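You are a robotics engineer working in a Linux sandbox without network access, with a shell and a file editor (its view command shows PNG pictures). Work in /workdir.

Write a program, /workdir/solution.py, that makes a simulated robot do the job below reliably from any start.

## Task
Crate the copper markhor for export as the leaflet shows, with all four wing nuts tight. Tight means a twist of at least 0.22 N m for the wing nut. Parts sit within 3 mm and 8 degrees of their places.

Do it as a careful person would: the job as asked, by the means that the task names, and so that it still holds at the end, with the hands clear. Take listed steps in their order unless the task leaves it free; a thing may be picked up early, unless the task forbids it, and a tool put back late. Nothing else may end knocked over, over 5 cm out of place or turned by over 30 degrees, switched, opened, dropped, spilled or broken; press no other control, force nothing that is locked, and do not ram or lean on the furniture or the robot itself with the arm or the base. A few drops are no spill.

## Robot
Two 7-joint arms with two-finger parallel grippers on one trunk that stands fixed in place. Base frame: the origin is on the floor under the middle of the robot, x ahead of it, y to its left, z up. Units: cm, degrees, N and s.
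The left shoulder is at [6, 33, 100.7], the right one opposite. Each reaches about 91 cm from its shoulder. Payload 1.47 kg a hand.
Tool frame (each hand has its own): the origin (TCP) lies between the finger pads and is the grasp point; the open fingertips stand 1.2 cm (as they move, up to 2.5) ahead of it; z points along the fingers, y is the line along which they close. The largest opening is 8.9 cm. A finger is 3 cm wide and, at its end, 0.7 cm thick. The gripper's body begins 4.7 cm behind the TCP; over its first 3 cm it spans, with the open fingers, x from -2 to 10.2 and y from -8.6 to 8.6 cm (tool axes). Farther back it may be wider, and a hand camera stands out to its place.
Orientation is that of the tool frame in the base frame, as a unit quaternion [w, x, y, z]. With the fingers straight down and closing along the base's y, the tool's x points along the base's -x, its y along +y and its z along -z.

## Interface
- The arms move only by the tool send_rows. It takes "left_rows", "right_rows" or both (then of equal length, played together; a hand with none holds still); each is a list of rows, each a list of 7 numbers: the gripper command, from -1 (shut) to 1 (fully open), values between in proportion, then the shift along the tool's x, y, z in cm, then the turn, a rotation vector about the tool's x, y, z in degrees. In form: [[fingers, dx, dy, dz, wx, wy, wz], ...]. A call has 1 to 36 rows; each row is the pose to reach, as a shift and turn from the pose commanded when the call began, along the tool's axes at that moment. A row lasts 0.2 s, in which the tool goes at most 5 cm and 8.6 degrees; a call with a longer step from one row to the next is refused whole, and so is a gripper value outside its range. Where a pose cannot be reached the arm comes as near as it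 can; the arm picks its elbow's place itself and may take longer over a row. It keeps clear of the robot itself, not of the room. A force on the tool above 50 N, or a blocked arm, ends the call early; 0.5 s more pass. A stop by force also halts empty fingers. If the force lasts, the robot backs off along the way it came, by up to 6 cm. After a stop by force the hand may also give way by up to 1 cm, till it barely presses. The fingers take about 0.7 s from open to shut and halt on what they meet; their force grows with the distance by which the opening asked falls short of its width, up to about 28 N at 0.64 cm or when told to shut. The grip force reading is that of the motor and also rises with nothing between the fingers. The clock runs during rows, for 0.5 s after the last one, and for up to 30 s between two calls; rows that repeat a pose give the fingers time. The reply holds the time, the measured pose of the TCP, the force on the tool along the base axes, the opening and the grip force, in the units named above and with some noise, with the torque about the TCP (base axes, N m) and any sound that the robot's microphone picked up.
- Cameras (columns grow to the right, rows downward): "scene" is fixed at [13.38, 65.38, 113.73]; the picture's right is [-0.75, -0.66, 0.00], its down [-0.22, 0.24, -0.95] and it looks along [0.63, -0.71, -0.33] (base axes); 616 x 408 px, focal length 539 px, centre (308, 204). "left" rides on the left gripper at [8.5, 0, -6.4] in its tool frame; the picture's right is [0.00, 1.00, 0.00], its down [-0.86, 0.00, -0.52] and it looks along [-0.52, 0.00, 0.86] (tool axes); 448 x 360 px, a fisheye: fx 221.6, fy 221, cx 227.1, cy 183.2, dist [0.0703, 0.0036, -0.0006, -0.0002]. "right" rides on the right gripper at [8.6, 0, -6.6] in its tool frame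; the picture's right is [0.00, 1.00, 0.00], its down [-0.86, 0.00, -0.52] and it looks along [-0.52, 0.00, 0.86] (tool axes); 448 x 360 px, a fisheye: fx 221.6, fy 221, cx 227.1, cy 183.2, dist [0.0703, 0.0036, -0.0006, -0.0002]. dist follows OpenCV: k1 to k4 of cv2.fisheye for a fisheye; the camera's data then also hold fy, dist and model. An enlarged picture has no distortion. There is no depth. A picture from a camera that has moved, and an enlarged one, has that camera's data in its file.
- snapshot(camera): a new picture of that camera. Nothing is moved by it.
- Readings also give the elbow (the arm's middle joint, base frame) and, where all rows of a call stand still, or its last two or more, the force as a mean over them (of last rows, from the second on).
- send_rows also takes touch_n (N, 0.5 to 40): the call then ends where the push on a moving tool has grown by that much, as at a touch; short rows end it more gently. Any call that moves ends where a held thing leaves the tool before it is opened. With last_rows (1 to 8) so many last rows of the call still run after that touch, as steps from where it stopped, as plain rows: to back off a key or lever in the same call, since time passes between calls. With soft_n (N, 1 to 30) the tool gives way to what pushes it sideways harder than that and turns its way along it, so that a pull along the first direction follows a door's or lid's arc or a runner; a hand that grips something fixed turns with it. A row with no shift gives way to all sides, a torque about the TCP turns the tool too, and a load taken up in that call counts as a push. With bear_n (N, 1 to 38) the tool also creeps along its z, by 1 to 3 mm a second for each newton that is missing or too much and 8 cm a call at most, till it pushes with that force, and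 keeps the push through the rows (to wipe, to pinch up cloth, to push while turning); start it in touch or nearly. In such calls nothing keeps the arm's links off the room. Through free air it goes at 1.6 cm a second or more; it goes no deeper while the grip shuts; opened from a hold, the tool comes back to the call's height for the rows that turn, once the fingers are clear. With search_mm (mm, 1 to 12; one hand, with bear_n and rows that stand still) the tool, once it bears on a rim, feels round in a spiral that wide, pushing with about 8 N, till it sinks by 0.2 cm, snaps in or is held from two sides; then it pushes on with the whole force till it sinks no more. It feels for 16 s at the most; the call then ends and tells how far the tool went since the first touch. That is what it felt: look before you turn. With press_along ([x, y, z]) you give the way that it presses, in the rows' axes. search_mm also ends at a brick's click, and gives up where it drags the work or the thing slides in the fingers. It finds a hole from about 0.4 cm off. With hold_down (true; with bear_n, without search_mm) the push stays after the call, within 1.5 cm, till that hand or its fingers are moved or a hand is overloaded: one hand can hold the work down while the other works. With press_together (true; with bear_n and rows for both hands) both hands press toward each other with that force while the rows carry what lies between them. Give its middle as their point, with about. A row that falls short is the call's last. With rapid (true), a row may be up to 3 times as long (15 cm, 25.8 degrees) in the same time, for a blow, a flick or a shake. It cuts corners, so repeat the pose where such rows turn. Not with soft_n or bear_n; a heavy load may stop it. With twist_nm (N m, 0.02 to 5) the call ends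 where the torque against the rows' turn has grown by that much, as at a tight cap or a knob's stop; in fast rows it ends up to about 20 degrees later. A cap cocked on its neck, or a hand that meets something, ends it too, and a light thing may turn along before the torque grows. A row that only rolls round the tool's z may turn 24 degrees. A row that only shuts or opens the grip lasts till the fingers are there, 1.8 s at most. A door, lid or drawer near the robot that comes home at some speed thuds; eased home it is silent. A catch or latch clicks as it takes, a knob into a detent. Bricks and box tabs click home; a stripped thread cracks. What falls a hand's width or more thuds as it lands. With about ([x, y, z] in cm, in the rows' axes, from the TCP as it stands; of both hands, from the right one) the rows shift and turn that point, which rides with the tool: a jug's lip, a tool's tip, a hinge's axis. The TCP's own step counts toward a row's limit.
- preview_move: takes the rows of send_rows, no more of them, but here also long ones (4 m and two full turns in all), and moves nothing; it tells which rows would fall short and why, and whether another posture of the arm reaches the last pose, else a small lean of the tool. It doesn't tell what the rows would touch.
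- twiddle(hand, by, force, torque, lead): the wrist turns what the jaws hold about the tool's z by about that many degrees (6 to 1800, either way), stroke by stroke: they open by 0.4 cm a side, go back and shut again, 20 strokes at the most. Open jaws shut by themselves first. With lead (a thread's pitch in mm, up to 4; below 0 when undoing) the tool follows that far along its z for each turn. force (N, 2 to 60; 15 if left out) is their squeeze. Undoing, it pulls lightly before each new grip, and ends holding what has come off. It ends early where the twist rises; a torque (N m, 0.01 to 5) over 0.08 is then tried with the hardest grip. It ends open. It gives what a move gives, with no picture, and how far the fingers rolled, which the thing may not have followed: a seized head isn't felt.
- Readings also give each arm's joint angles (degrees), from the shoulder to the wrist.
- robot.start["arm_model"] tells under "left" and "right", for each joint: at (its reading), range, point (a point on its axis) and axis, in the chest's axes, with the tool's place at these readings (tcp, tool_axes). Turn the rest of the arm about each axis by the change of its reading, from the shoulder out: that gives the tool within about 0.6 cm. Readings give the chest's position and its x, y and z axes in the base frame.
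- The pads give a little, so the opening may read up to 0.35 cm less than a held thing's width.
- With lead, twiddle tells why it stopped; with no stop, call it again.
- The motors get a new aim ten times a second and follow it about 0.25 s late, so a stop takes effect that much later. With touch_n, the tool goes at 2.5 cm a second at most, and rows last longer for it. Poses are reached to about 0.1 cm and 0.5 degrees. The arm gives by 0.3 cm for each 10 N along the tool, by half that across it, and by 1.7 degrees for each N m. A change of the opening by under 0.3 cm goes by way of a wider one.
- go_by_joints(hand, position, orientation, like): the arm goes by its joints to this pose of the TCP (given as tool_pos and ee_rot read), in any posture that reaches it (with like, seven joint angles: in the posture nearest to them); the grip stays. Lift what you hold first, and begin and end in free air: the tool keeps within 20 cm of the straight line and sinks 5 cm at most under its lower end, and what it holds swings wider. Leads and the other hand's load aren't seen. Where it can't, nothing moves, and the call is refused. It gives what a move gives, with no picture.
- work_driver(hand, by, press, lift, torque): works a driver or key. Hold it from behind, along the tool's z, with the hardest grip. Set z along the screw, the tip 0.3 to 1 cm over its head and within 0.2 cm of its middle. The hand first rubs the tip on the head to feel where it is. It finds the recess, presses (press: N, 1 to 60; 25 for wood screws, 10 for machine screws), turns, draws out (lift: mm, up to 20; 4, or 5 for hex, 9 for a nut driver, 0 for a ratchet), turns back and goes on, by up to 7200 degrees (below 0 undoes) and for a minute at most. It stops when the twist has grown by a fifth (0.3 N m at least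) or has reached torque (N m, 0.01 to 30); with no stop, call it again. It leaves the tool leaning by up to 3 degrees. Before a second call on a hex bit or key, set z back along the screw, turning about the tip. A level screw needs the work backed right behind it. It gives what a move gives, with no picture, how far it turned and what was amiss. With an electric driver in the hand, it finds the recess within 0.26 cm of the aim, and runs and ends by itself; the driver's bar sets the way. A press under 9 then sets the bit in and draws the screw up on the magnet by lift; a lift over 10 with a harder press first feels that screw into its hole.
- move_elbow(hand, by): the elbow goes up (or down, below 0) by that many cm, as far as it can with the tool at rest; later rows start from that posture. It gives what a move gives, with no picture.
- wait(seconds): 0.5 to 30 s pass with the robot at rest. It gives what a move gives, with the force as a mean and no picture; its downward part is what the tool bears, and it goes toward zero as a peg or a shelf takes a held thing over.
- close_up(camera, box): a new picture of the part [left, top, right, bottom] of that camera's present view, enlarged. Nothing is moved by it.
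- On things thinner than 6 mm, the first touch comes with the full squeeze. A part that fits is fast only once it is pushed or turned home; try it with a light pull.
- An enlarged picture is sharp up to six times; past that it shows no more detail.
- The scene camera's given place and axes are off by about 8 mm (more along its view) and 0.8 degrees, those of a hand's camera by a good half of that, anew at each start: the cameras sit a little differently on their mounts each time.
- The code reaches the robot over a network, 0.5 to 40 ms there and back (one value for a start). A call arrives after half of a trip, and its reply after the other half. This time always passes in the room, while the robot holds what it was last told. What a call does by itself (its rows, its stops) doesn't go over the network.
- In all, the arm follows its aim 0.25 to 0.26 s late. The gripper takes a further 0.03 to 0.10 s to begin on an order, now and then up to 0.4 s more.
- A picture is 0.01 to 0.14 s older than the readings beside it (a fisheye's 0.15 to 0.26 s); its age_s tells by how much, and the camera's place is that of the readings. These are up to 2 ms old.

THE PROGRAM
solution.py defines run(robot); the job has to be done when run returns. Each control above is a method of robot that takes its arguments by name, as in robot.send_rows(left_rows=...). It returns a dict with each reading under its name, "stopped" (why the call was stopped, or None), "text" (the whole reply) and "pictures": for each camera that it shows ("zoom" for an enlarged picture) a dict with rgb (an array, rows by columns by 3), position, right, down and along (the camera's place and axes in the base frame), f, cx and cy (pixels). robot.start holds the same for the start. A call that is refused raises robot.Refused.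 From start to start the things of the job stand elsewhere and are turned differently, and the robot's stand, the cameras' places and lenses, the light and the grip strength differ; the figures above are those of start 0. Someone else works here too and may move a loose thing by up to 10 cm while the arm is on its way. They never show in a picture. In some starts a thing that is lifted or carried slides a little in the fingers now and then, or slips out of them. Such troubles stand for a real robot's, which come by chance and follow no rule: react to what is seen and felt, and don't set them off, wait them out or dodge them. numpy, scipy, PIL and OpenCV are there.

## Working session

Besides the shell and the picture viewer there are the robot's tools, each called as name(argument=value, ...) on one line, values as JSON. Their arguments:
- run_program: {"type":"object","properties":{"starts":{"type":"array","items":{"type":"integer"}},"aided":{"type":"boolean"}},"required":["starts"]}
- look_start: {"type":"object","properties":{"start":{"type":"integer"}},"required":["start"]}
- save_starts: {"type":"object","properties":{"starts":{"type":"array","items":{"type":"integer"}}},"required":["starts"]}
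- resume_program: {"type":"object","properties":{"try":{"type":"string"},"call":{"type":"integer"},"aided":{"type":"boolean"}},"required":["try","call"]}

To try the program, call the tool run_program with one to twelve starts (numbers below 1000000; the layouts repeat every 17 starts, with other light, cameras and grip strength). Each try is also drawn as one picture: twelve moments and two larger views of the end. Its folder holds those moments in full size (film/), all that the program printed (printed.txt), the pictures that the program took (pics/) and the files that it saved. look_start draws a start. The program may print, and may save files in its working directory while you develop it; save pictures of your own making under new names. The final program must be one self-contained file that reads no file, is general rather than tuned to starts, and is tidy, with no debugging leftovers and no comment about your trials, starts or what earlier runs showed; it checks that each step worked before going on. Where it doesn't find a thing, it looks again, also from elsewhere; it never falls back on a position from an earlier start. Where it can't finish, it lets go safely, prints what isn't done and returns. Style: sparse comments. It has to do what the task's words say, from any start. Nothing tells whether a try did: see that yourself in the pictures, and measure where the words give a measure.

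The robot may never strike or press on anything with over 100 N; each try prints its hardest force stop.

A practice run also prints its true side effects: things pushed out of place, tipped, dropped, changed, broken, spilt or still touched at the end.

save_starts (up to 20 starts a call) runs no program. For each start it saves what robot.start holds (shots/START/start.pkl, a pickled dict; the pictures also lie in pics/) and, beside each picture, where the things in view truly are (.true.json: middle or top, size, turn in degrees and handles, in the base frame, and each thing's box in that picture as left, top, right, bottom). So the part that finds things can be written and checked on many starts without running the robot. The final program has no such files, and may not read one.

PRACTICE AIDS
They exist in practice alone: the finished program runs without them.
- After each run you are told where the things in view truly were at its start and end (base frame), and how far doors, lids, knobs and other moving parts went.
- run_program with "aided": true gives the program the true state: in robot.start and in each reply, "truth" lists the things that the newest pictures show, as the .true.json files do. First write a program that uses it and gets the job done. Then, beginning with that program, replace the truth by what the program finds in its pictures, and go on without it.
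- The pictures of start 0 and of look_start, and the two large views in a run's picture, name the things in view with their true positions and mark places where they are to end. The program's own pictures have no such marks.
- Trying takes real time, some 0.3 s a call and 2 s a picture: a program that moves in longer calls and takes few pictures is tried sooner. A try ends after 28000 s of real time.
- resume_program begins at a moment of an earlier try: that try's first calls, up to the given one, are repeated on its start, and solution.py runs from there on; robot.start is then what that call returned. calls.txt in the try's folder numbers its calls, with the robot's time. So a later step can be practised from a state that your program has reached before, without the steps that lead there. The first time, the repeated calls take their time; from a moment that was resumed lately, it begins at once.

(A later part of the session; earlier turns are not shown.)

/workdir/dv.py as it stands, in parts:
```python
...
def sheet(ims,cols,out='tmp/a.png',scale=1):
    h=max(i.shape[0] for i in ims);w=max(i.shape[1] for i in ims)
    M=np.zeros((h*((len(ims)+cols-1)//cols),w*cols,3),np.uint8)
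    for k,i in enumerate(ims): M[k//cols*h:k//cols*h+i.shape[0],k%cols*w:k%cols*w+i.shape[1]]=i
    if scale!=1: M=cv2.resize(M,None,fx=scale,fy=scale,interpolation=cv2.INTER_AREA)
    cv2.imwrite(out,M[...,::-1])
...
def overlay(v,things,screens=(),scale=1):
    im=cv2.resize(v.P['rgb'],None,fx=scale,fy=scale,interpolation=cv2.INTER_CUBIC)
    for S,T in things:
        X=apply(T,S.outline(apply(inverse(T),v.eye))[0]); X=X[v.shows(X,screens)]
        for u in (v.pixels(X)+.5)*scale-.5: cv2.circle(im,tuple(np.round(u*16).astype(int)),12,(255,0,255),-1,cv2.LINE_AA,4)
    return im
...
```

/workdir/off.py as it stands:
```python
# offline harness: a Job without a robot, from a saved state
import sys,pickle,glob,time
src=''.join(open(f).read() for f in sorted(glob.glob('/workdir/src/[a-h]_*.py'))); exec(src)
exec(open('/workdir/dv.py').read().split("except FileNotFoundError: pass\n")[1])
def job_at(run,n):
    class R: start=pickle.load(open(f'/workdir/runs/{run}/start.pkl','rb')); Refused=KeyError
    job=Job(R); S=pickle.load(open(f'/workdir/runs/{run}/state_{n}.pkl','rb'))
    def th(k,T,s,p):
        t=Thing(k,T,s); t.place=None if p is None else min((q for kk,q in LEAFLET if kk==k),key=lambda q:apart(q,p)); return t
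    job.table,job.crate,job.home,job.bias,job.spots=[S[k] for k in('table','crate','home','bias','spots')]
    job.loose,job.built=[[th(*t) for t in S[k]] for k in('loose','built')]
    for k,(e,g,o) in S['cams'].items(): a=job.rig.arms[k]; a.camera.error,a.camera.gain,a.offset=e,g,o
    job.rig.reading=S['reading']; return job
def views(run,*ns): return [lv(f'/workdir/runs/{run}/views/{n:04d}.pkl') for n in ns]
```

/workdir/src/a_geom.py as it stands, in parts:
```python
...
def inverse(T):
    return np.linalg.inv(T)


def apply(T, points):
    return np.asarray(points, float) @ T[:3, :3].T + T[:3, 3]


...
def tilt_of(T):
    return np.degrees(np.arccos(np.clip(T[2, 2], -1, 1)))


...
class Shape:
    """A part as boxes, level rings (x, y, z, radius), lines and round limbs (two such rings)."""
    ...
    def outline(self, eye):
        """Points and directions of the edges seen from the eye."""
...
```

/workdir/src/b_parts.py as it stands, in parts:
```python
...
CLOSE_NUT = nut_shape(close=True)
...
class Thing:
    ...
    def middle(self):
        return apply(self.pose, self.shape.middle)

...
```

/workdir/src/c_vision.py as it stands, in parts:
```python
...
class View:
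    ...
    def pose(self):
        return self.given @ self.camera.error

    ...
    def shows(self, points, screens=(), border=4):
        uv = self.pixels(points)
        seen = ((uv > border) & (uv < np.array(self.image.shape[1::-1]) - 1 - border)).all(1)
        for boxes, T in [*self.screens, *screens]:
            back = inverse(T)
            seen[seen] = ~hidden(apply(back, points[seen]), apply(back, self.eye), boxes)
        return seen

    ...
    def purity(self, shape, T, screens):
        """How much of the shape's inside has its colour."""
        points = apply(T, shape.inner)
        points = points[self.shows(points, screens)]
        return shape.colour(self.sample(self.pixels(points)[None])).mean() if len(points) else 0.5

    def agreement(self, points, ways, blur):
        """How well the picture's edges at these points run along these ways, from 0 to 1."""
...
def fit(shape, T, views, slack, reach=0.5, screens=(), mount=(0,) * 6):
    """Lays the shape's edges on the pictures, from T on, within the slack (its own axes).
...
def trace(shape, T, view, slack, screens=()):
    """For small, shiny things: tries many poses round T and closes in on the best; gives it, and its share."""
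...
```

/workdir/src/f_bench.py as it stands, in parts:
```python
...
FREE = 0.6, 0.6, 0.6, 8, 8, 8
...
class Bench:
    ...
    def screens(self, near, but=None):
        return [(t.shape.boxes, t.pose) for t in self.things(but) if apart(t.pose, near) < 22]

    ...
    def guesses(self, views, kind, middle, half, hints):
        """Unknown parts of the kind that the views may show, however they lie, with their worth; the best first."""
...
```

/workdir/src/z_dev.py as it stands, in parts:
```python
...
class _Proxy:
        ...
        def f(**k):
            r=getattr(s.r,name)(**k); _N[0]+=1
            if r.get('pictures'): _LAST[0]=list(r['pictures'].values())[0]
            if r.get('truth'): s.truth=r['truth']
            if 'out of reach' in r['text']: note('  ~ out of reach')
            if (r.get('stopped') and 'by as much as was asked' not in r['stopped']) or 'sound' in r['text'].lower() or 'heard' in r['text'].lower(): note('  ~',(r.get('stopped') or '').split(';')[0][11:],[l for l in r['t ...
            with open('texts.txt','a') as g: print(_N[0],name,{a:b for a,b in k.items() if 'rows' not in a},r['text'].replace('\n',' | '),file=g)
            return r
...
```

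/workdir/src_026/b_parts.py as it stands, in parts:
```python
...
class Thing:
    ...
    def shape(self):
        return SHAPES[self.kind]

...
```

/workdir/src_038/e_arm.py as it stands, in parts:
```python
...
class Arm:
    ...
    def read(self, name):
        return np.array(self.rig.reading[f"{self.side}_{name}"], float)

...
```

```bash
cd /workdir; cat > tmp/ex1.py <<'EOF'
exec(open('/workdir/off.py').read())
import re,os
cases=[('039_start200',639),('039_start202',861),('039_start203',799),('039_start205',871),('039_start206',1090),('039_start206',1119),('039_start210',914),
('039_start201',1057),('039_start201',1277),('039_start201',1300),('039_start201',1413),('039_start201',1865),('039_start201',1250),('039_start208',1195),('039_start208',1265)]
def one(c):
    run,n=c
    l=[l for l in open(f'runs/{run}/notes.txt') if l.startswith(f'{n} examine')][0]
    mid=np.array([float(v) for v in re.search(r'\[(.*)\]',l).group(1).split()])
    st=max(k for k in (int(f.split('_')[-1][:-4]) for f in glob.glob(f'runs/{run}/state_*.pkl')) if k<n)
    job=job_at(run,st); job.loose=[t for t in job.loose if t.kind!='wing nut']
    ns=sorted(k for k in (int(os.path.basename(f)[:-4]) for f in glob.glob(f'runs/{run}/views/*.pkl')) if k<=n)[-3:]
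    V=views(run,*ns)
    out=[]; ims=[]
    for worth,t in job.guesses(V,'wing nut',mid,(5.4,5.4),[])[:3]:
        t0=time.time()
        sc=job.screens(t.pose)
        tr=[trace(t.shape,t.pose,v,(0.1,0.1,0.1,3,3,3),sc) for v in V]
        def ag(v):
            local,ways=t.shape.outline(apply(inverse(t.pose),v.eye)); P=apply(t.pose,local); s=v.shows(P,sc)
            return v.agreement(P[s][None],(ways[s]@t.pose[:3,:3].T)[None],1.5).mean()/0.6 if s.sum()>5 else 0
        out.append('%s %d worth %.2f %s tilt %.0f trace %s plain %s %.1fs'%(run,n,worth,t.middle.round(1),tilt_of(t.pose),np.round([s for _,s in tr],2),np.round([ag(v) for v in V],2),time.time()-t0))
        if not ims: ims=[overlay(v,[(t.shape,t.pose)]) for v in V[:2]]
    return out,ims
from multiprocessing import Pool
R=Pool(2).map(one,cases)
for o,_ in R: print('\n'.join(o)); print()
sheet([cv2.resize(i,(300,300)) for _,ims in R for i in ims],6,'/workdir/tmp/a.png',1)
EOF
time python3 tmp/ex1.py; cat dv.py | tail -20
```

```text
039_start200 639 worth 0.96 [ 52.2 -20.8  74.9] tilt 1 trace [1.06 1.01 0.99] plain [0.97 0.94 0.92] 0.9s
039_start200 639 worth 0.56 [ 51.9 -17.2  84.8] tilt 123 trace [0.69 0.   0.38] plain [0.68 0.   0.37] 0.4s
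039_start200 639 worth 0.54 [ 49.5 -17.7  84.6] tilt 123 trace [0.   0.   0.32] plain [0.   1.17 0.32] 0.2s

039_start202 861 worth 0.94 [ 62.9 -36.7  74.8] tilt 0 trace [1.05 0.91 0.88] plain [0.94 0.87 0.8 ] 1.0s
039_start202 861 worth 0.42 [ 62.5 -37.8  75.3] tilt 4 trace [0.37 0.4  0.42] plain [0.21 0.39 0.31] 0.9s
039_start202 861 worth 0.38 [ 63.4 -37.7  75.2] tilt 11 trace [0.42 0.35 0.48] plain [0.18 0.34 0.45] 1.2s

039_start203 799 worth 0.97 [ 62.4 -27.2  74.9] tilt 1 trace [1.09 1.02 1.03] plain [0.98 0.95 0.94] 0.9s
039_start203 799 worth 0.53 [ 62.7 -27.   73.8] tilt 117 trace [0.22 0.57 0.24] plain [0.18 0.55 0.21] 0.8s
039_start203 799 worth 0.51 [ 62.2 -27.1  75.7] tilt 93 trace [0.43 0.36 0.42] plain [0.34 0.3  0.38] 0.8s

039_start205 871 worth 0.95 [ 58.4 -44.9  74.9] tilt 0 trace [1.06 0.88 0.99] plain [0.97 0.85 0.93] 1.5s
039_start205 871 worth 0.57 [ 58.7 -44.8  74.3] tilt 91 trace [0.4  0.34 0.42] plain [0.38 0.28 0.39] 0.9s
039_start205 871 worth 0.37 [ 57.8 -43.6  75.1] tilt 117 trace [0.33 0.32 0.33] plain [0.28 0.31 0.3 ] 0.8s

039_start206 1090 worth 0.87 [57.6 12.9 74.7] tilt 91 trace [1.09 0.97 1.  ] plain [1.06 0.95 0.95] 1.5s
039_start206 1090 worth 0.72 [57.5 13.  74.6] tilt 110 trace [0.97 0.84 0.94] plain [0.94 0.76 0.91] 1.5s
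039_start206 1090 worth 0.58 [57.9 12.3 74.7] tilt 79 trace [0.52 0.55 0.61] plain [0.5  0.52 0.52] 1.0s

039_start206 1119 worth 0.93 [ 76.6 -30.6  75. ] tilt 1 trace [1.09 0.88 0.91] plain [1.02 0.85 0.88] 1.0s
039_start206 1119 worth 0.50 [ 76.7 -31.8  74.9] tilt 7 trace [0.5  0.39 0.57] plain [0.39 0.31 0.47] 0.9s
039_start206 1119 worth 0.42 [ 76.8 -30.4  74.5] tilt 91 trace [0.34 0.28 0.32] plain [0.27 0.27 0.33] 1.4s

039_start210 914 worth 0.97 [ 64.6 -20.2  75. ] tilt 1 trace [1.12 0.99 1.02] plain [1.01 0.9  0.93] 1.0s
039_start210 914 worth 0.48 [ 64.8 -20.5  74.2] tilt 78 trace [0.27 0.38 0.34] plain [0.22 0.36 0.23] 1.1s
039_start210 914 worth 0.47 [ 64.7 -19.7  75.1] tilt 95 trace [0.38 0.38 0.3 ] plain [0.29 0.34 0.21] 1.7s

039_start201 1057 worth 0.55 [ 49.8 -13.6  85.4] tilt 11 trace [0.95 0.99 0.99] plain [0.86 0.69 0.69] 1.8s
039_start201 1057 worth 0.52 [ 49.3 -11.7  85.4] tilt 6 trace [0.76 0.4  0.65] plain [0.62 0.32 0.58] 1.5s
039_start201 1057 worth 0.51 [ 49.3 -12.6  85. ] tilt 121 trace [0.29 0.51 0.33] plain [0.24 0.43 0.31] 0.9s

039_start201 1277 worth 0.47 [65.8 -1.7 75. ] tilt 4 trace [0.5  0.   0.37] plain [0.37 0.   0.37] 0.6s
039_start201 1277 worth 0.46 [65.9 -3.6 74.3] tilt 4 trace [0.37 0.   0.35] plain [0.27 0.   0.3 ] 0.6s
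039_start201 1277 worth 0.31 [64.1  0.3 84.7] tilt 121 trace [0.75 0.   0.82] plain [0.69 0.27 0.83] 0.3s

039_start201 1300 worth 0.64 [65.6  2.8 74.7] tilt 3 trace [0.54 0.   0.56] plain [0.49 0.   0.48] 0.7s
039_start201 1300 worth 0.54 [65.7 -2.2 74.9] tilt 2 trace [0.39 0.   0.45] plain [0.31 0.   0.32] 0.6s
039_start201 1300 worth 0.49 [65.7  0.3 75. ] tilt 0 trace [0.42 0.   0.39] plain [0.27 0.   0.37] 0.6s

039_start201 1413 worth 0.62 [65.3  1.4 74.4] tilt 2 trace [1.13 0.   1.01] plain [0.88 0.   0.59] 0.7s
039_start201 1413 worth 0.48 [66.8  2.7 74.9] tilt 2 trace [0.55 0.   0.62] plain [0.53 0.   0.6 ] 0.7s
039_start201 1413 worth 0.46 [65.5  2.3 75.3] tilt 3 trace [0.76 0.   0.81] plain [0.41 0.   0.33] 0.6s

039_start201 1865 worth 0.78 [59.5 35.7 74. ] tilt 1 trace [1.06 1.07 0.96] plain [1.06 1.06 0.52] 1.3s
039_start201 1865 worth 0.75 [56.9 35.7 74. ] tilt 1 trace [0.85 0.96 0.71] plain [0.72 0.97 0.44] 1.0s
039_start201 1865 worth 0.71 [63.1 35.7 74.1] tilt 1 trace [0.97 1.05 1.02] plain [0.94 1.04 0.51] 0.9s

039_start201 1250 worth 0.73 [ 77.  -17.5  74.6] tilt 1 trace [1.09 1.05 0.63] plain [1.1  0.75 0.41] 1.1s
039_start201 1250 worth 0.68 [ 73.9 -17.6  74.6] tilt 1 trace [0.99 1.03 0.68] plain [1.01 0.79 0.36] 0.9s
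039_start201 1250 worth 0.59 [ 75.9 -16.3  74.3] tilt 2 trace [0.89 0.85 0.55] plain [0.92 0.64 0.34] 1.1s

039_start208 1195 worth 0.78 [59.5 35.7 74.2] tilt 2 trace [1.08 1.07 1.03] plain [0.99 1.06 0.56] 1.0s
039_start208 1195 worth 0.73 [56.8 35.7 74.1] tilt 2 trace [0.89 0.99 0.79] plain [0.78 1.   0.46] 1.0s
039_start208 1195 worth 0.59 [60.4 35.7 74.7] tilt 90 trace [0.66 0.39 0.56] plain [0.6  0.39 0.55] 0.7s

039_start208 1265 worth 0.74 [59.5 35.7 74.2] tilt 2 trace [1.11 1.1  0.95] plain [1.07 1.11 0.52] 1.2s
039_start208 1265 worth 0.73 [63.  35.7 74.3] tilt 2 trace [1.06 1.09 1.01] plain [1.04 1.07 0.5 ] 0.8s
039_start208 1265 worth 0.68 [59.5 37.1 74.3] tilt 4 trace [0.97 0.98 0.76] plain [0.97 0.98 0.36] 0.9s

    h=max(i.shape[0] for i in ims);w=max(i.shape[1] for i in ims)
    M=np.zeros((h*((len(ims)+cols-1)//cols),w*cols,3),np.uint8)
    for k,i in enumerate(ims): M[k//cols*h:k//cols*h+i.shape[0],k%cols*w:k%cols*w+i.shape[1]]=i
    if scale!=1: M=cv2.resize(M,None,fx=scale,fy=scale,interpolation=cv2.INTER_AREA)
    cv2.imwrite(out,M[...,::-1])
class Cam:
    def __init__(s,name): s.error=np.eye(4); s.name=name; s.gain=np.ones(3,np.float32)
def load(run):
    L=pickle.load(open(run+'/log.pkl','rb')); C={k:Cam(k) for k in('left','right','scene')}; V=[]
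    for P in L:
        v=View(P,C[P['cam']],[(gripper_boxes(w,.2),T) for w,T in P['tools'].values()]); v.P=P; V.append(v)
    return V,C
def overlay(v,things,screens=(),scale=1):
    im=cv2.resize(v.P['rgb'],None,fx=scale,fy=scale,interpolation=cv2.INTER_CUBIC)
    for S,T in things:
        X=apply(T,S.outline(apply(inverse(T),v.eye))[0]); X=X[v.shows(X,screens)]
        for u in (v.pixels(X)+.5)*scale-.5: cv2.circle(im,tuple(np.round(u*16).astype(int)),12,(255,0,255),-1,cv2.LINE_AA,4)
    return im
def lv(f):
    d=pickle.load(open(f,'rb')); c=Cam(d['name']); c.error,c.gain=d['error'],d['gain']; v=View(d['P'],c,d['screens']); v.P=d['P']; v.given=d.get('given',v.given); return v
real	0m50.503s
user	1m35.136s
sys	0m4.048s
```

View /workdir/tmp/a.png

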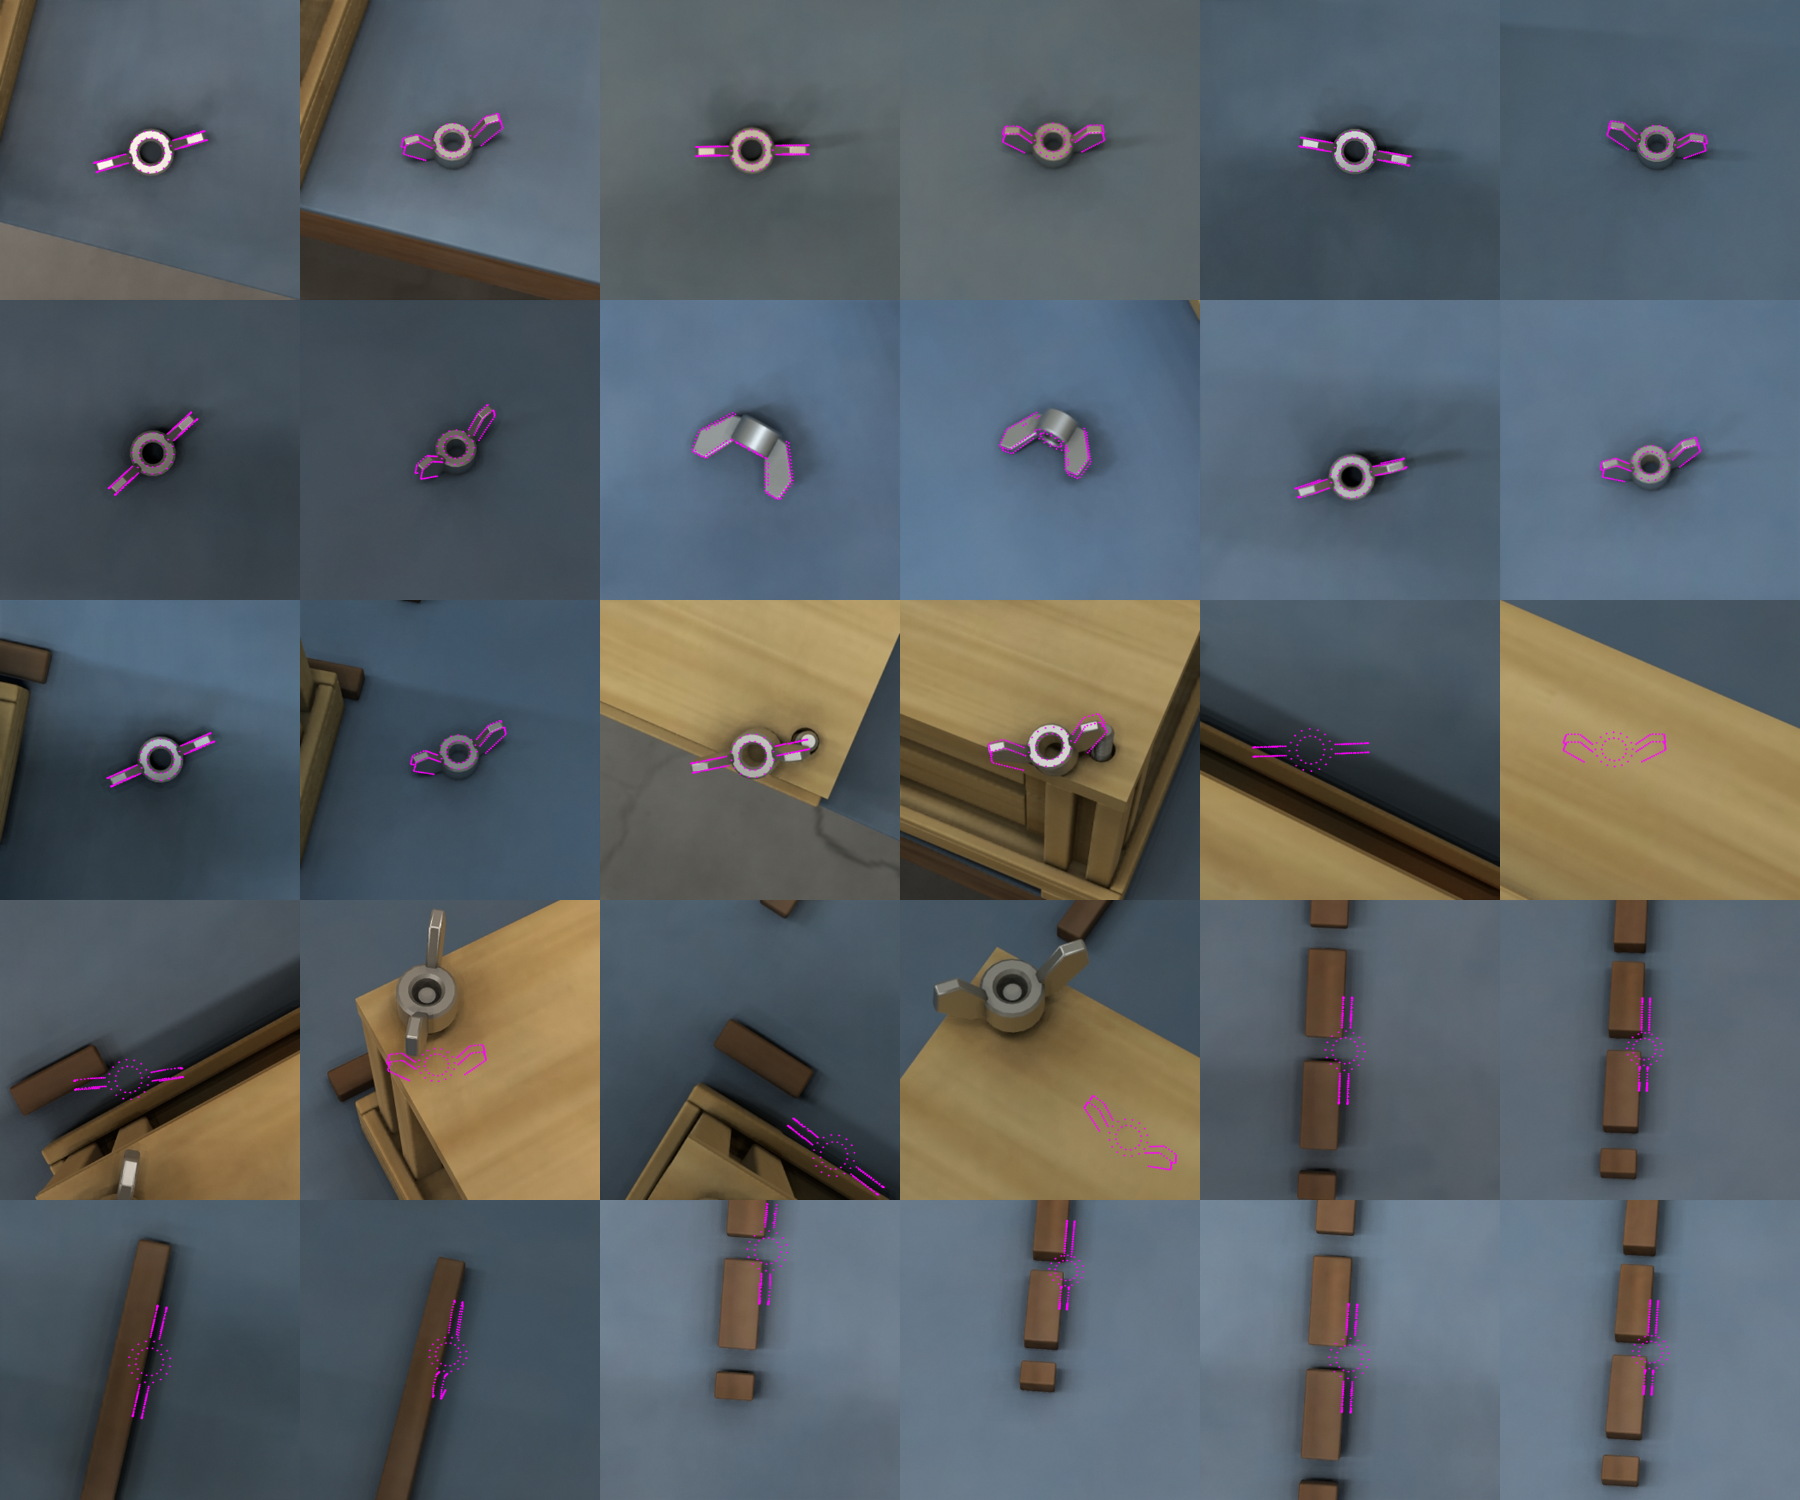

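```bash
cd /workdir; python3 - <<'EOF'
s=open('tmp/ex1.py').read()
s=s.replace("tr=[trace(t.shape,t.pose,v,(0.1,0.1,0.1,3,3,3),sc) for v in V]","tr=[trace(HUB,t.pose,v,(0.1,0.1,0.1,3,3,0),sc) for v in V]; hb=fit(HUB,t.pose,V,(.1,.1,.1,3,3,0),0.15,sc)[1]; cn=fit(CLOSE_NUT,t.pose,V,FREE,0.4,sc); out.append('   hub fit %s close %s tilt %.0f pur %s'%(hb.round(2),cn[1].round(2),tilt_of(cn[0]),np.round([v.purity(t.shape,t.pose,sc) for v in V],2)))")
s=s.replace("def one(c):","HUB=Shape(rings=[(0, 0, 0.86, 0.62), (0, 0, 0.86, 0.41)])\ndef one(c):").replace("local,ways=t.shape.outline","local,ways=HUB.outline").replace("[:3]:\n        t0","[:2]:\n        t0")
open('tmp/ex2.py','w').write(s)
EOF
time python3 tmp/ex2.py
```

```text
   hub fit [1. 1. 1.] close [0.88 0.95 0.92] tilt 1 pur [1. 1. 1.]
039_start200 639 worth 0.96 [ 52.2 -20.8  74.9] tilt 1 trace [1.54 1.43 1.54] plain [1.54 1.44 1.55] 0.3s
   hub fit [0.] close [0.73 0.41] tilt 124 pur [0.  0.5 1. ]
039_start200 639 worth 0.56 [ 51.9 -17.2  84.8] tilt 123 trace [0.   0.   0.43] plain [0.   0.   0.22] 0.1s

   hub fit [1.   0.78 0.97] close [0.96 0.88 0.92] tilt 1 pur [1. 1. 1.]
039_start202 861 worth 0.94 [ 62.9 -36.7  74.8] tilt 0 trace [1.5  1.18 1.49] plain [1.51 1.11 1.37] 0.4s
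   hub fit [0.38 0.72 0.31] close [0.33 0.51 0.32] tilt 10 pur [0.94 0.91 0.9 ]
039_start202 861 worth 0.42 [ 62.5 -37.8  75.3] tilt 4 trace [0.42 0.56 0.24] plain [0.17 0.37 0.17] 0.4s

   hub fit [0.97 1.   1.  ] close [0.96 0.95 0.93] tilt 1 pur [1.   0.94 1.  ]
039_start203 799 worth 0.97 [ 62.4 -27.2  74.9] tilt 1 trace [1.5  1.35 1.51] plain [1.51 1.36 1.53] 0.6s
   hub fit [0.75 0.81 0.62] close [0.36 0.71 0.35] tilt 113 pur [0.95 0.89 0.96]
039_start203 799 worth 0.53 [ 62.7 -27.   73.8] tilt 117 trace [0.68 1.09 0.58] plain [0.4  0.66 0.25] 0.5s

   hub fit [1.   0.88 1.  ] close [0.97 0.92 0.93] tilt 0 pur [1.   0.96 1.  ]
039_start205 871 worth 0.95 [ 58.4 -44.9  74.9] tilt 0 trace [1.42 1.12 1.48] plain [1.45 1.13 1.46] 0.5s
   hub fit [0.81 0.79 0.72] close [0.57 0.62 0.49] tilt 87 pur [0.82 0.84 0.84]
039_start205 871 worth 0.57 [ 58.7 -44.8  74.3] tilt 91 trace [0.51 0.54 0.66] plain [0.29 0.32 0.61] 0.4s

   hub fit [1.   0.81 0.64] close [0.95 0.9  0.87] tilt 90 pur [1. 1. 1.]
039_start206 1090 worth 0.87 [57.6 12.9 74.7] tilt 91 trace [1.01 0.69 0.54] plain [0.83 0.61 0.34] 0.5s
   hub fit [0.53 1.   0.34] close [0.58 0.87 0.6 ] tilt 110 pur [1. 1. 1.]
039_start206 1090 worth 0.72 [57.5 13.  74.6] tilt 110 trace [0.51 1.16 0.46] plain [0.3  0.54 0.13] 0.5s

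   hub fit [1.   0.81 1.  ] close [0.97 0.93 0.95] tilt 1 pur [0.94 1.   1.  ]
039_start206 1119 worth 0.93 [ 76.6 -30.6  75. ] tilt 1 trace [1.46 1.19 1.44] plain [1.44 1.16 1.42] 0.4s
   hub fit [0.5  0.53 0.59] close [0.58 0.52 0.62] tilt 8 pur [0.98 0.94 0.97]
039_start206 1119 worth 0.50 [ 76.7 -31.8  74.9] tilt 7 trace [0.43 0.52 0.46] plain [0.36 0.39 0.32] 0.4s

   hub fit [1.   1.   0.97] close [0.94 0.95 0.95] tilt 1 pur [1. 1. 1.]
039_start210 914 worth 0.97 [ 64.6 -20.2  75. ] tilt 1 trace [1.46 1.42 1.56] plain [1.47 1.41 1.5 ] 0.5s
   hub fit [0.53 0.64 0.56] close [0.5  0.62 0.5 ] tilt 80 pur [0.99 0.98 0.99]
039_start210 914 worth 0.48 [ 64.8 -20.5  74.2] tilt 78 trace [0.51 1.01 0.71] plain [0.16 0.35 0.35] 0.6s

   hub fit [1.   0.97 1.  ] close [0.92 0.88 0.78] tilt 12 pur [0.43 0.43 0.2 ]
039_start201 1057 worth 0.55 [ 49.8 -13.6  85.4] tilt 11 trace [1.45 1.47 1.41] plain [1.45 1.38 1.39] 0.7s
   hub fit [0.31 0.44 0.34] close [0.64 0.54 0.55] tilt 4 pur [0.29 0.43 0.83]
039_start201 1057 worth 0.52 [ 49.3 -11.7  85.4] tilt 6 trace [0.22 0.36 0.27] plain [0.15 0.26 0.16] 0.6s

   hub fit [0.31 0.25] close [0.38 0.3 ] tilt 8 pur [0.94 0.5  0.86]
039_start201 1277 worth 0.47 [65.8 -1.7 75. ] tilt 4 trace [0.25 0.   0.22] plain [0.27 0.   0.22] 0.4s
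   hub fit [0.34 0.31] close [0.32 0.26] tilt 6 pur [0.97 0.5  0.91]
039_start201 1277 worth 0.46 [65.9 -3.6 74.3] tilt 4 trace [0.26 0.   0.25] plain [0.24 0.   0.23] 0.3s

   hub fit [0.41 0.53] close [0.57 0.58] tilt 4 pur [0.89 0.5  0.92]
039_start201 1300 worth 0.64 [65.6  2.8 74.7] tilt 3 trace [0.31 0.   0.28] plain [0.27 0.   0.28] 0.3s
   hub fit [0.25 0.41] close [0.42 0.48] tilt 5 pur [0.83 0.5  0.83]
039_start201 1300 worth 0.54 [65.7 -2.2 74.9] tilt 2 trace [0.26 0.   0.25] plain [0.24 0.   0.22] 0.3s

   hub fit [0.18 0.18] close [0.62 0.47] tilt 3 pur [0.93 0.5  0.96]
039_start201 1413 worth 0.62 [65.3  1.4 74.4] tilt 2 trace [0.12 0.   0.09] plain [0.1  0.   0.02] 0.4s
   hub fit [0.38 0.31] close [0.43 0.44] tilt 2 pur [0.74 0.5  0.73]
039_start201 1413 worth 0.48 [66.8  2.7 74.9] tilt 2 trace [0.3  0.   0.33] plain [0.26 0.   0.29] 0.4s

   hub fit [0.44 0.34 0.53] close [0.57 0.56 0.56] tilt 1 pur [0.97 0.84 0.97]
039_start201 1865 worth 0.78 [59.5 35.7 74. ] tilt 1 trace [0.28 0.3  0.29] plain [0.17 0.18 0.18] 0.5s
   hub fit [0.34 0.44 0.47] close [0.56 0.63 0.48] tilt 1 pur [0.99 0.82 0.93]
039_start201 1865 worth 0.75 [56.9 35.7 74. ] tilt 1 trace [0.34 0.42 0.28] plain [0.23 0.26 0.29] 0.5s

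   hub fit [0.38 0.28 0.31] close [0.57 0.45 0.42] tilt 1 pur [1.   0.89 0.79]
039_start201 1250 worth 0.73 [ 77.  -17.5  74.6] tilt 1 trace [0.23 0.19 0.18] plain [0.19 0.19 0.18] 0.4s
   hub fit [0.31 0.19 0.31] close [0.5  0.46 0.43] tilt 1 pur [1.   0.95 0.8 ]
039_start201 1250 worth 0.68 [ 73.9 -17.6  74.6] tilt 1 trace [0.18 0.19 0.25] plain [0.17 0.17 0.17] 0.3s

   hub fit [0.31 0.38 0.5 ] close [0.56 0.55 0.53] tilt 2 pur [0.96 0.95 0.99]
039_start208 1195 worth 0.78 [59.5 35.7 74.2] tilt 2 trace [0.27 0.24 0.27] plain [0.19 0.14 0.18] 0.4s
   hub fit [0.44 0.41 0.34] close [0.53 0.62 0.53] tilt 3 pur [0.99 0.95 1.  ]
039_start208 1195 worth 0.73 [56.8 35.7 74.1] tilt 2 trace [0.38 0.36 0.31] plain [0.31 0.19 0.3 ] 0.3s

   hub fit [0.31 0.34 0.38] close [0.59 0.53 0.47] tilt 2 pur [0.99 0.95 1.  ]
039_start208 1265 worth 0.74 [59.5 35.7 74.2] tilt 2 trace [0.23 0.22 0.26] plain [0.18 0.14 0.15] 0.5s
   hub fit [0.28 0.28 0.34] close [0.57 0.57 0.44] tilt 2 pur [0.9  0.79 0.98]
039_start208 1265 worth 0.73 [63.  35.7 74.3] tilt 2 trace [0.29 0.16 0.24] plain [0.17 0.11 0.09] 0.4s

real	0m31.458s
user	1m1.998s
sys	0m0.235s
```

```bash
cd /workdir; for d in runs/039_*; do echo $d $(grep "== 19 built" $d/notes.txt | head -1) "|" $(grep "== " $d/notes.txt | tail -1) "|" $(stat -c %y $d/start.pkl | cut -c12-19) $(stat -c %y $d/notes.txt | cut -c12-19); done
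```

```text
runs/039_start200 799 == 19 built; real 1337 s, clock 884 | 1491 == 19 built; real 5253 s, clock 1790 | 12:58:14 14:25:47
runs/039_start201 | 1176 == 18 built; real 2049 s, clock 1379 | 12:57:43 14:04:13
runs/039_start202 896 == 19 built; real 1572 s, clock 1013 | 1565 == 19 built; real 5418 s, clock 1889 | 12:58:14 14:28:32
runs/039_start203 876 == 19 built; real 1628 s, clock 994 | 1541 == 19 built; real 5373 s, clock 1879 | 12:57:14 14:26:47
runs/039_start204 908 == 19 built; real 1683 s, clock 1036 | 1599 == 19 built; real 5605 s, clock 1958 | 12:58:15 14:31:40
runs/039_start205 952 == 19 built; real 1735 s, clock 1081 | 1642 == 19 built; real 5748 s, clock 1985 | 12:57:15 14:33:03
runs/039_start206 1154 == 19 built; real 2042 s, clock 1305 | 1819 == 19 built; real 5657 s, clock 2174 | 12:57:43 14:32:00
runs/039_start207 873 == 19 built; real 1471 s, clock 948 | 1533 == 19 built; real 5034 s, clock 1821 | 12:58:16 14:22:10
runs/039_start208 | 1048 == 18 built; real 1931 s, clock 1164 | 12:57:15 13:52:32
runs/039_start209 896 == 19 built; real 1657 s, clock 1054 | 1595 == 19 built; real 5528 s, clock 1969 | 12:57:15 14:29:23
runs/039_start210 1070 == 19 built; real 1859 s, clock 1280 | 1787 == 19 built; real 5847 s, clock 2210 | 12:57:44 14:35:11
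runs/039_start211 778 == 19 built; real 1395 s, clock 858 | 1456 == 19 built; real 5048 s, clock 1753 | 12:57:43 14:21:51
```

```bash
cd /workdir; awk '$1>=470 && $1<=560' runs/039_start204/notes.txt | grep -v shares | cut -c1-150; echo ......; awk '$1>=1535' runs/039_start209/notes.txt | grep -v shares | cut -c1-150
```

```text
471 crate right 0.74 <57.06 -5.06 73.85|0.0 0.0 -0.1>
473 sight long slat 0.92 <-0.06 -0.10 0.19|-0.5 -0.1 -0.3>
473 ends [-8.73 0.05 -0.55 8.44 0.05 0.40]
477 crate left 0.57 <57.10 -5.03 73.84|0.0 0.0 0.1>
478 crate right 0.71 <57.17 -4.98 73.81|0.1 -0.0 -0.0>
480 sight long slat 0.92 <-0.02 -0.02 -0.21|-1.1 1.0 -0.3>
482 swept <-0.02 0.05 -0.33|-0.4 -2.6 -0.0> [-0.50 0.20 -0.40]
484 crate right 0.72 <57.12 -4.97 73.84|0.0 0.0 0.1>
486 sight long slat 0.94 <-0.03 0.08 -0.05|-1.8 0.1 -0.4>
486 ends [-8.64 0.13 -0.76 8.54 0.09 -0.01]
490 crate left 0.53 <57.17 -4.97 73.84|0.0 0.0 0.6>
491 crate right 0.71 <57.25 -4.86 73.77|0.2 -0.1 -0.0>
493 sight long slat 0.89 <-0.10 0.02 0.03|-1.1 0.2 -0.3>
497 swept <0.11 -0.06 -0.38|-0.4 -3.0 -0.2> [1.40 2.00 0.00]
499 crate right 0.72 <57.04 -5.21 73.84|0.0 0.0 0.5>
501 sight long slat 0.90 <0.02 -0.02 -0.01|-1.0 -0.0 -0.4>
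501 ends [-8.46 -0.05 -0.84 8.71 -0.13 0.06]
505 crate left 0.55 <57.20 -5.06 73.84|0.0 0.0 0.2>
506 crate right 0.71 <57.31 -4.87 73.42|-0.1 0.0 -0.3>
508 sight long slat 0.91 <-0.02 -0.02 0.28|-1.4 -0.4 -0.3>
510 swept <0.07 -0.10 -0.10|-0.2 -3.4 -0.3> [-1.20 -0.30 1.20]
512 crate right 0.71 <57.19 -5.06 73.84|0.0 0.0 0.2>
514 sight long slat 0.89 <-0.06 0.07 0.05|-1.2 0.2 0.1>
514 ends [-8.58 -0.03 -0.53 8.60 -0.01 0.43]
518 crate left 0.55 <57.21 -5.04 73.83|0.0 0.0 0.3>
519 crate right 0.70 <57.26 -4.92 73.44|-0.3 0.3 -0.3>
521 sight long slat 0.85 <0.04 -0.05 -0.01|-1.1 -0.5 -0.3>
524 swept <0.18 0.05 -0.02|-0.3 -3.3 0.3> [0.80 -0.30 1.80]
526 crate right 0.70 <57.18 -4.99 73.83|0.0 0.0 0.5>
528 sight long slat 0.89 <0.01 0.03 -0.02|-2.1 -0.0 -0.2>
528 ends [-8.39 0.03 -0.53 8.78 0.14 0.46]
529 TROUBLE the long slat does not go into its place
542 crate right 0.63 <57.02 -5.08 73.87|0.0 0.0 -0.3>
543 crate right 0.64 <57.02 -5.07 73.86|0.0 0.0 -0.3>
553 guess long slat 0.49 [55.88 6.00 78.55] 96.71
......
1536 step -69.59 0.37 1.36
1539 step -72.40 0.40 1.36
1539 stroke [-0.07 -0.05 -0.02] -72.40 1.36 [0.50 -0.80 0.70]
1542 == 19 built; real 5369 s, clock 1902
1549 crate right 0.75 <56.72 -5.42 73.72|-0.0 -0.2 -2.8>
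1550 crate right 0.74 <56.69 -5.42 73.73|0.0 0.0 -2.8>
1560 crate right 0.67 <75.64 -5.11 75.20|-0.3 -0.7 -0.3>
1562 set [0.12 0.08 0.03] [-0.10 0.50 -1.70]
1569 crate right 0.70 <76.17 -5.09 74.13|-0.0 -2.5 -0.5>
1569 home <0.70 -0.09 0.35|-0.0 -2.5 -0.7>
1569 TROUBLE the crate does not stand between its cleats
1572 crate right 0.76 <76.20 -5.08 74.12|-0.0 -2.9 -0.5>
1575 crate right 0.77 <76.22 -5.08 74.12|0.0 -3.0 -0.5>
1584 crate right 0.69 <75.55 -4.97 75.52|0.1 -1.4 -0.6>
1587 set [-0.01 0.02 -0.12] [0.40 0.10 -4.40]
1594 crate right 0.74 <75.47 -4.98 73.70|-0.1 -0.1 -0.2>
1595 crate right 0.72 <75.46 -4.97 73.72|0.0 0.0 -0.3>
1595 home <-0.01 0.02 -0.06|0.0 0.0 -0.4>
1595 == 19 built; real 5528 s, clock 1969
```

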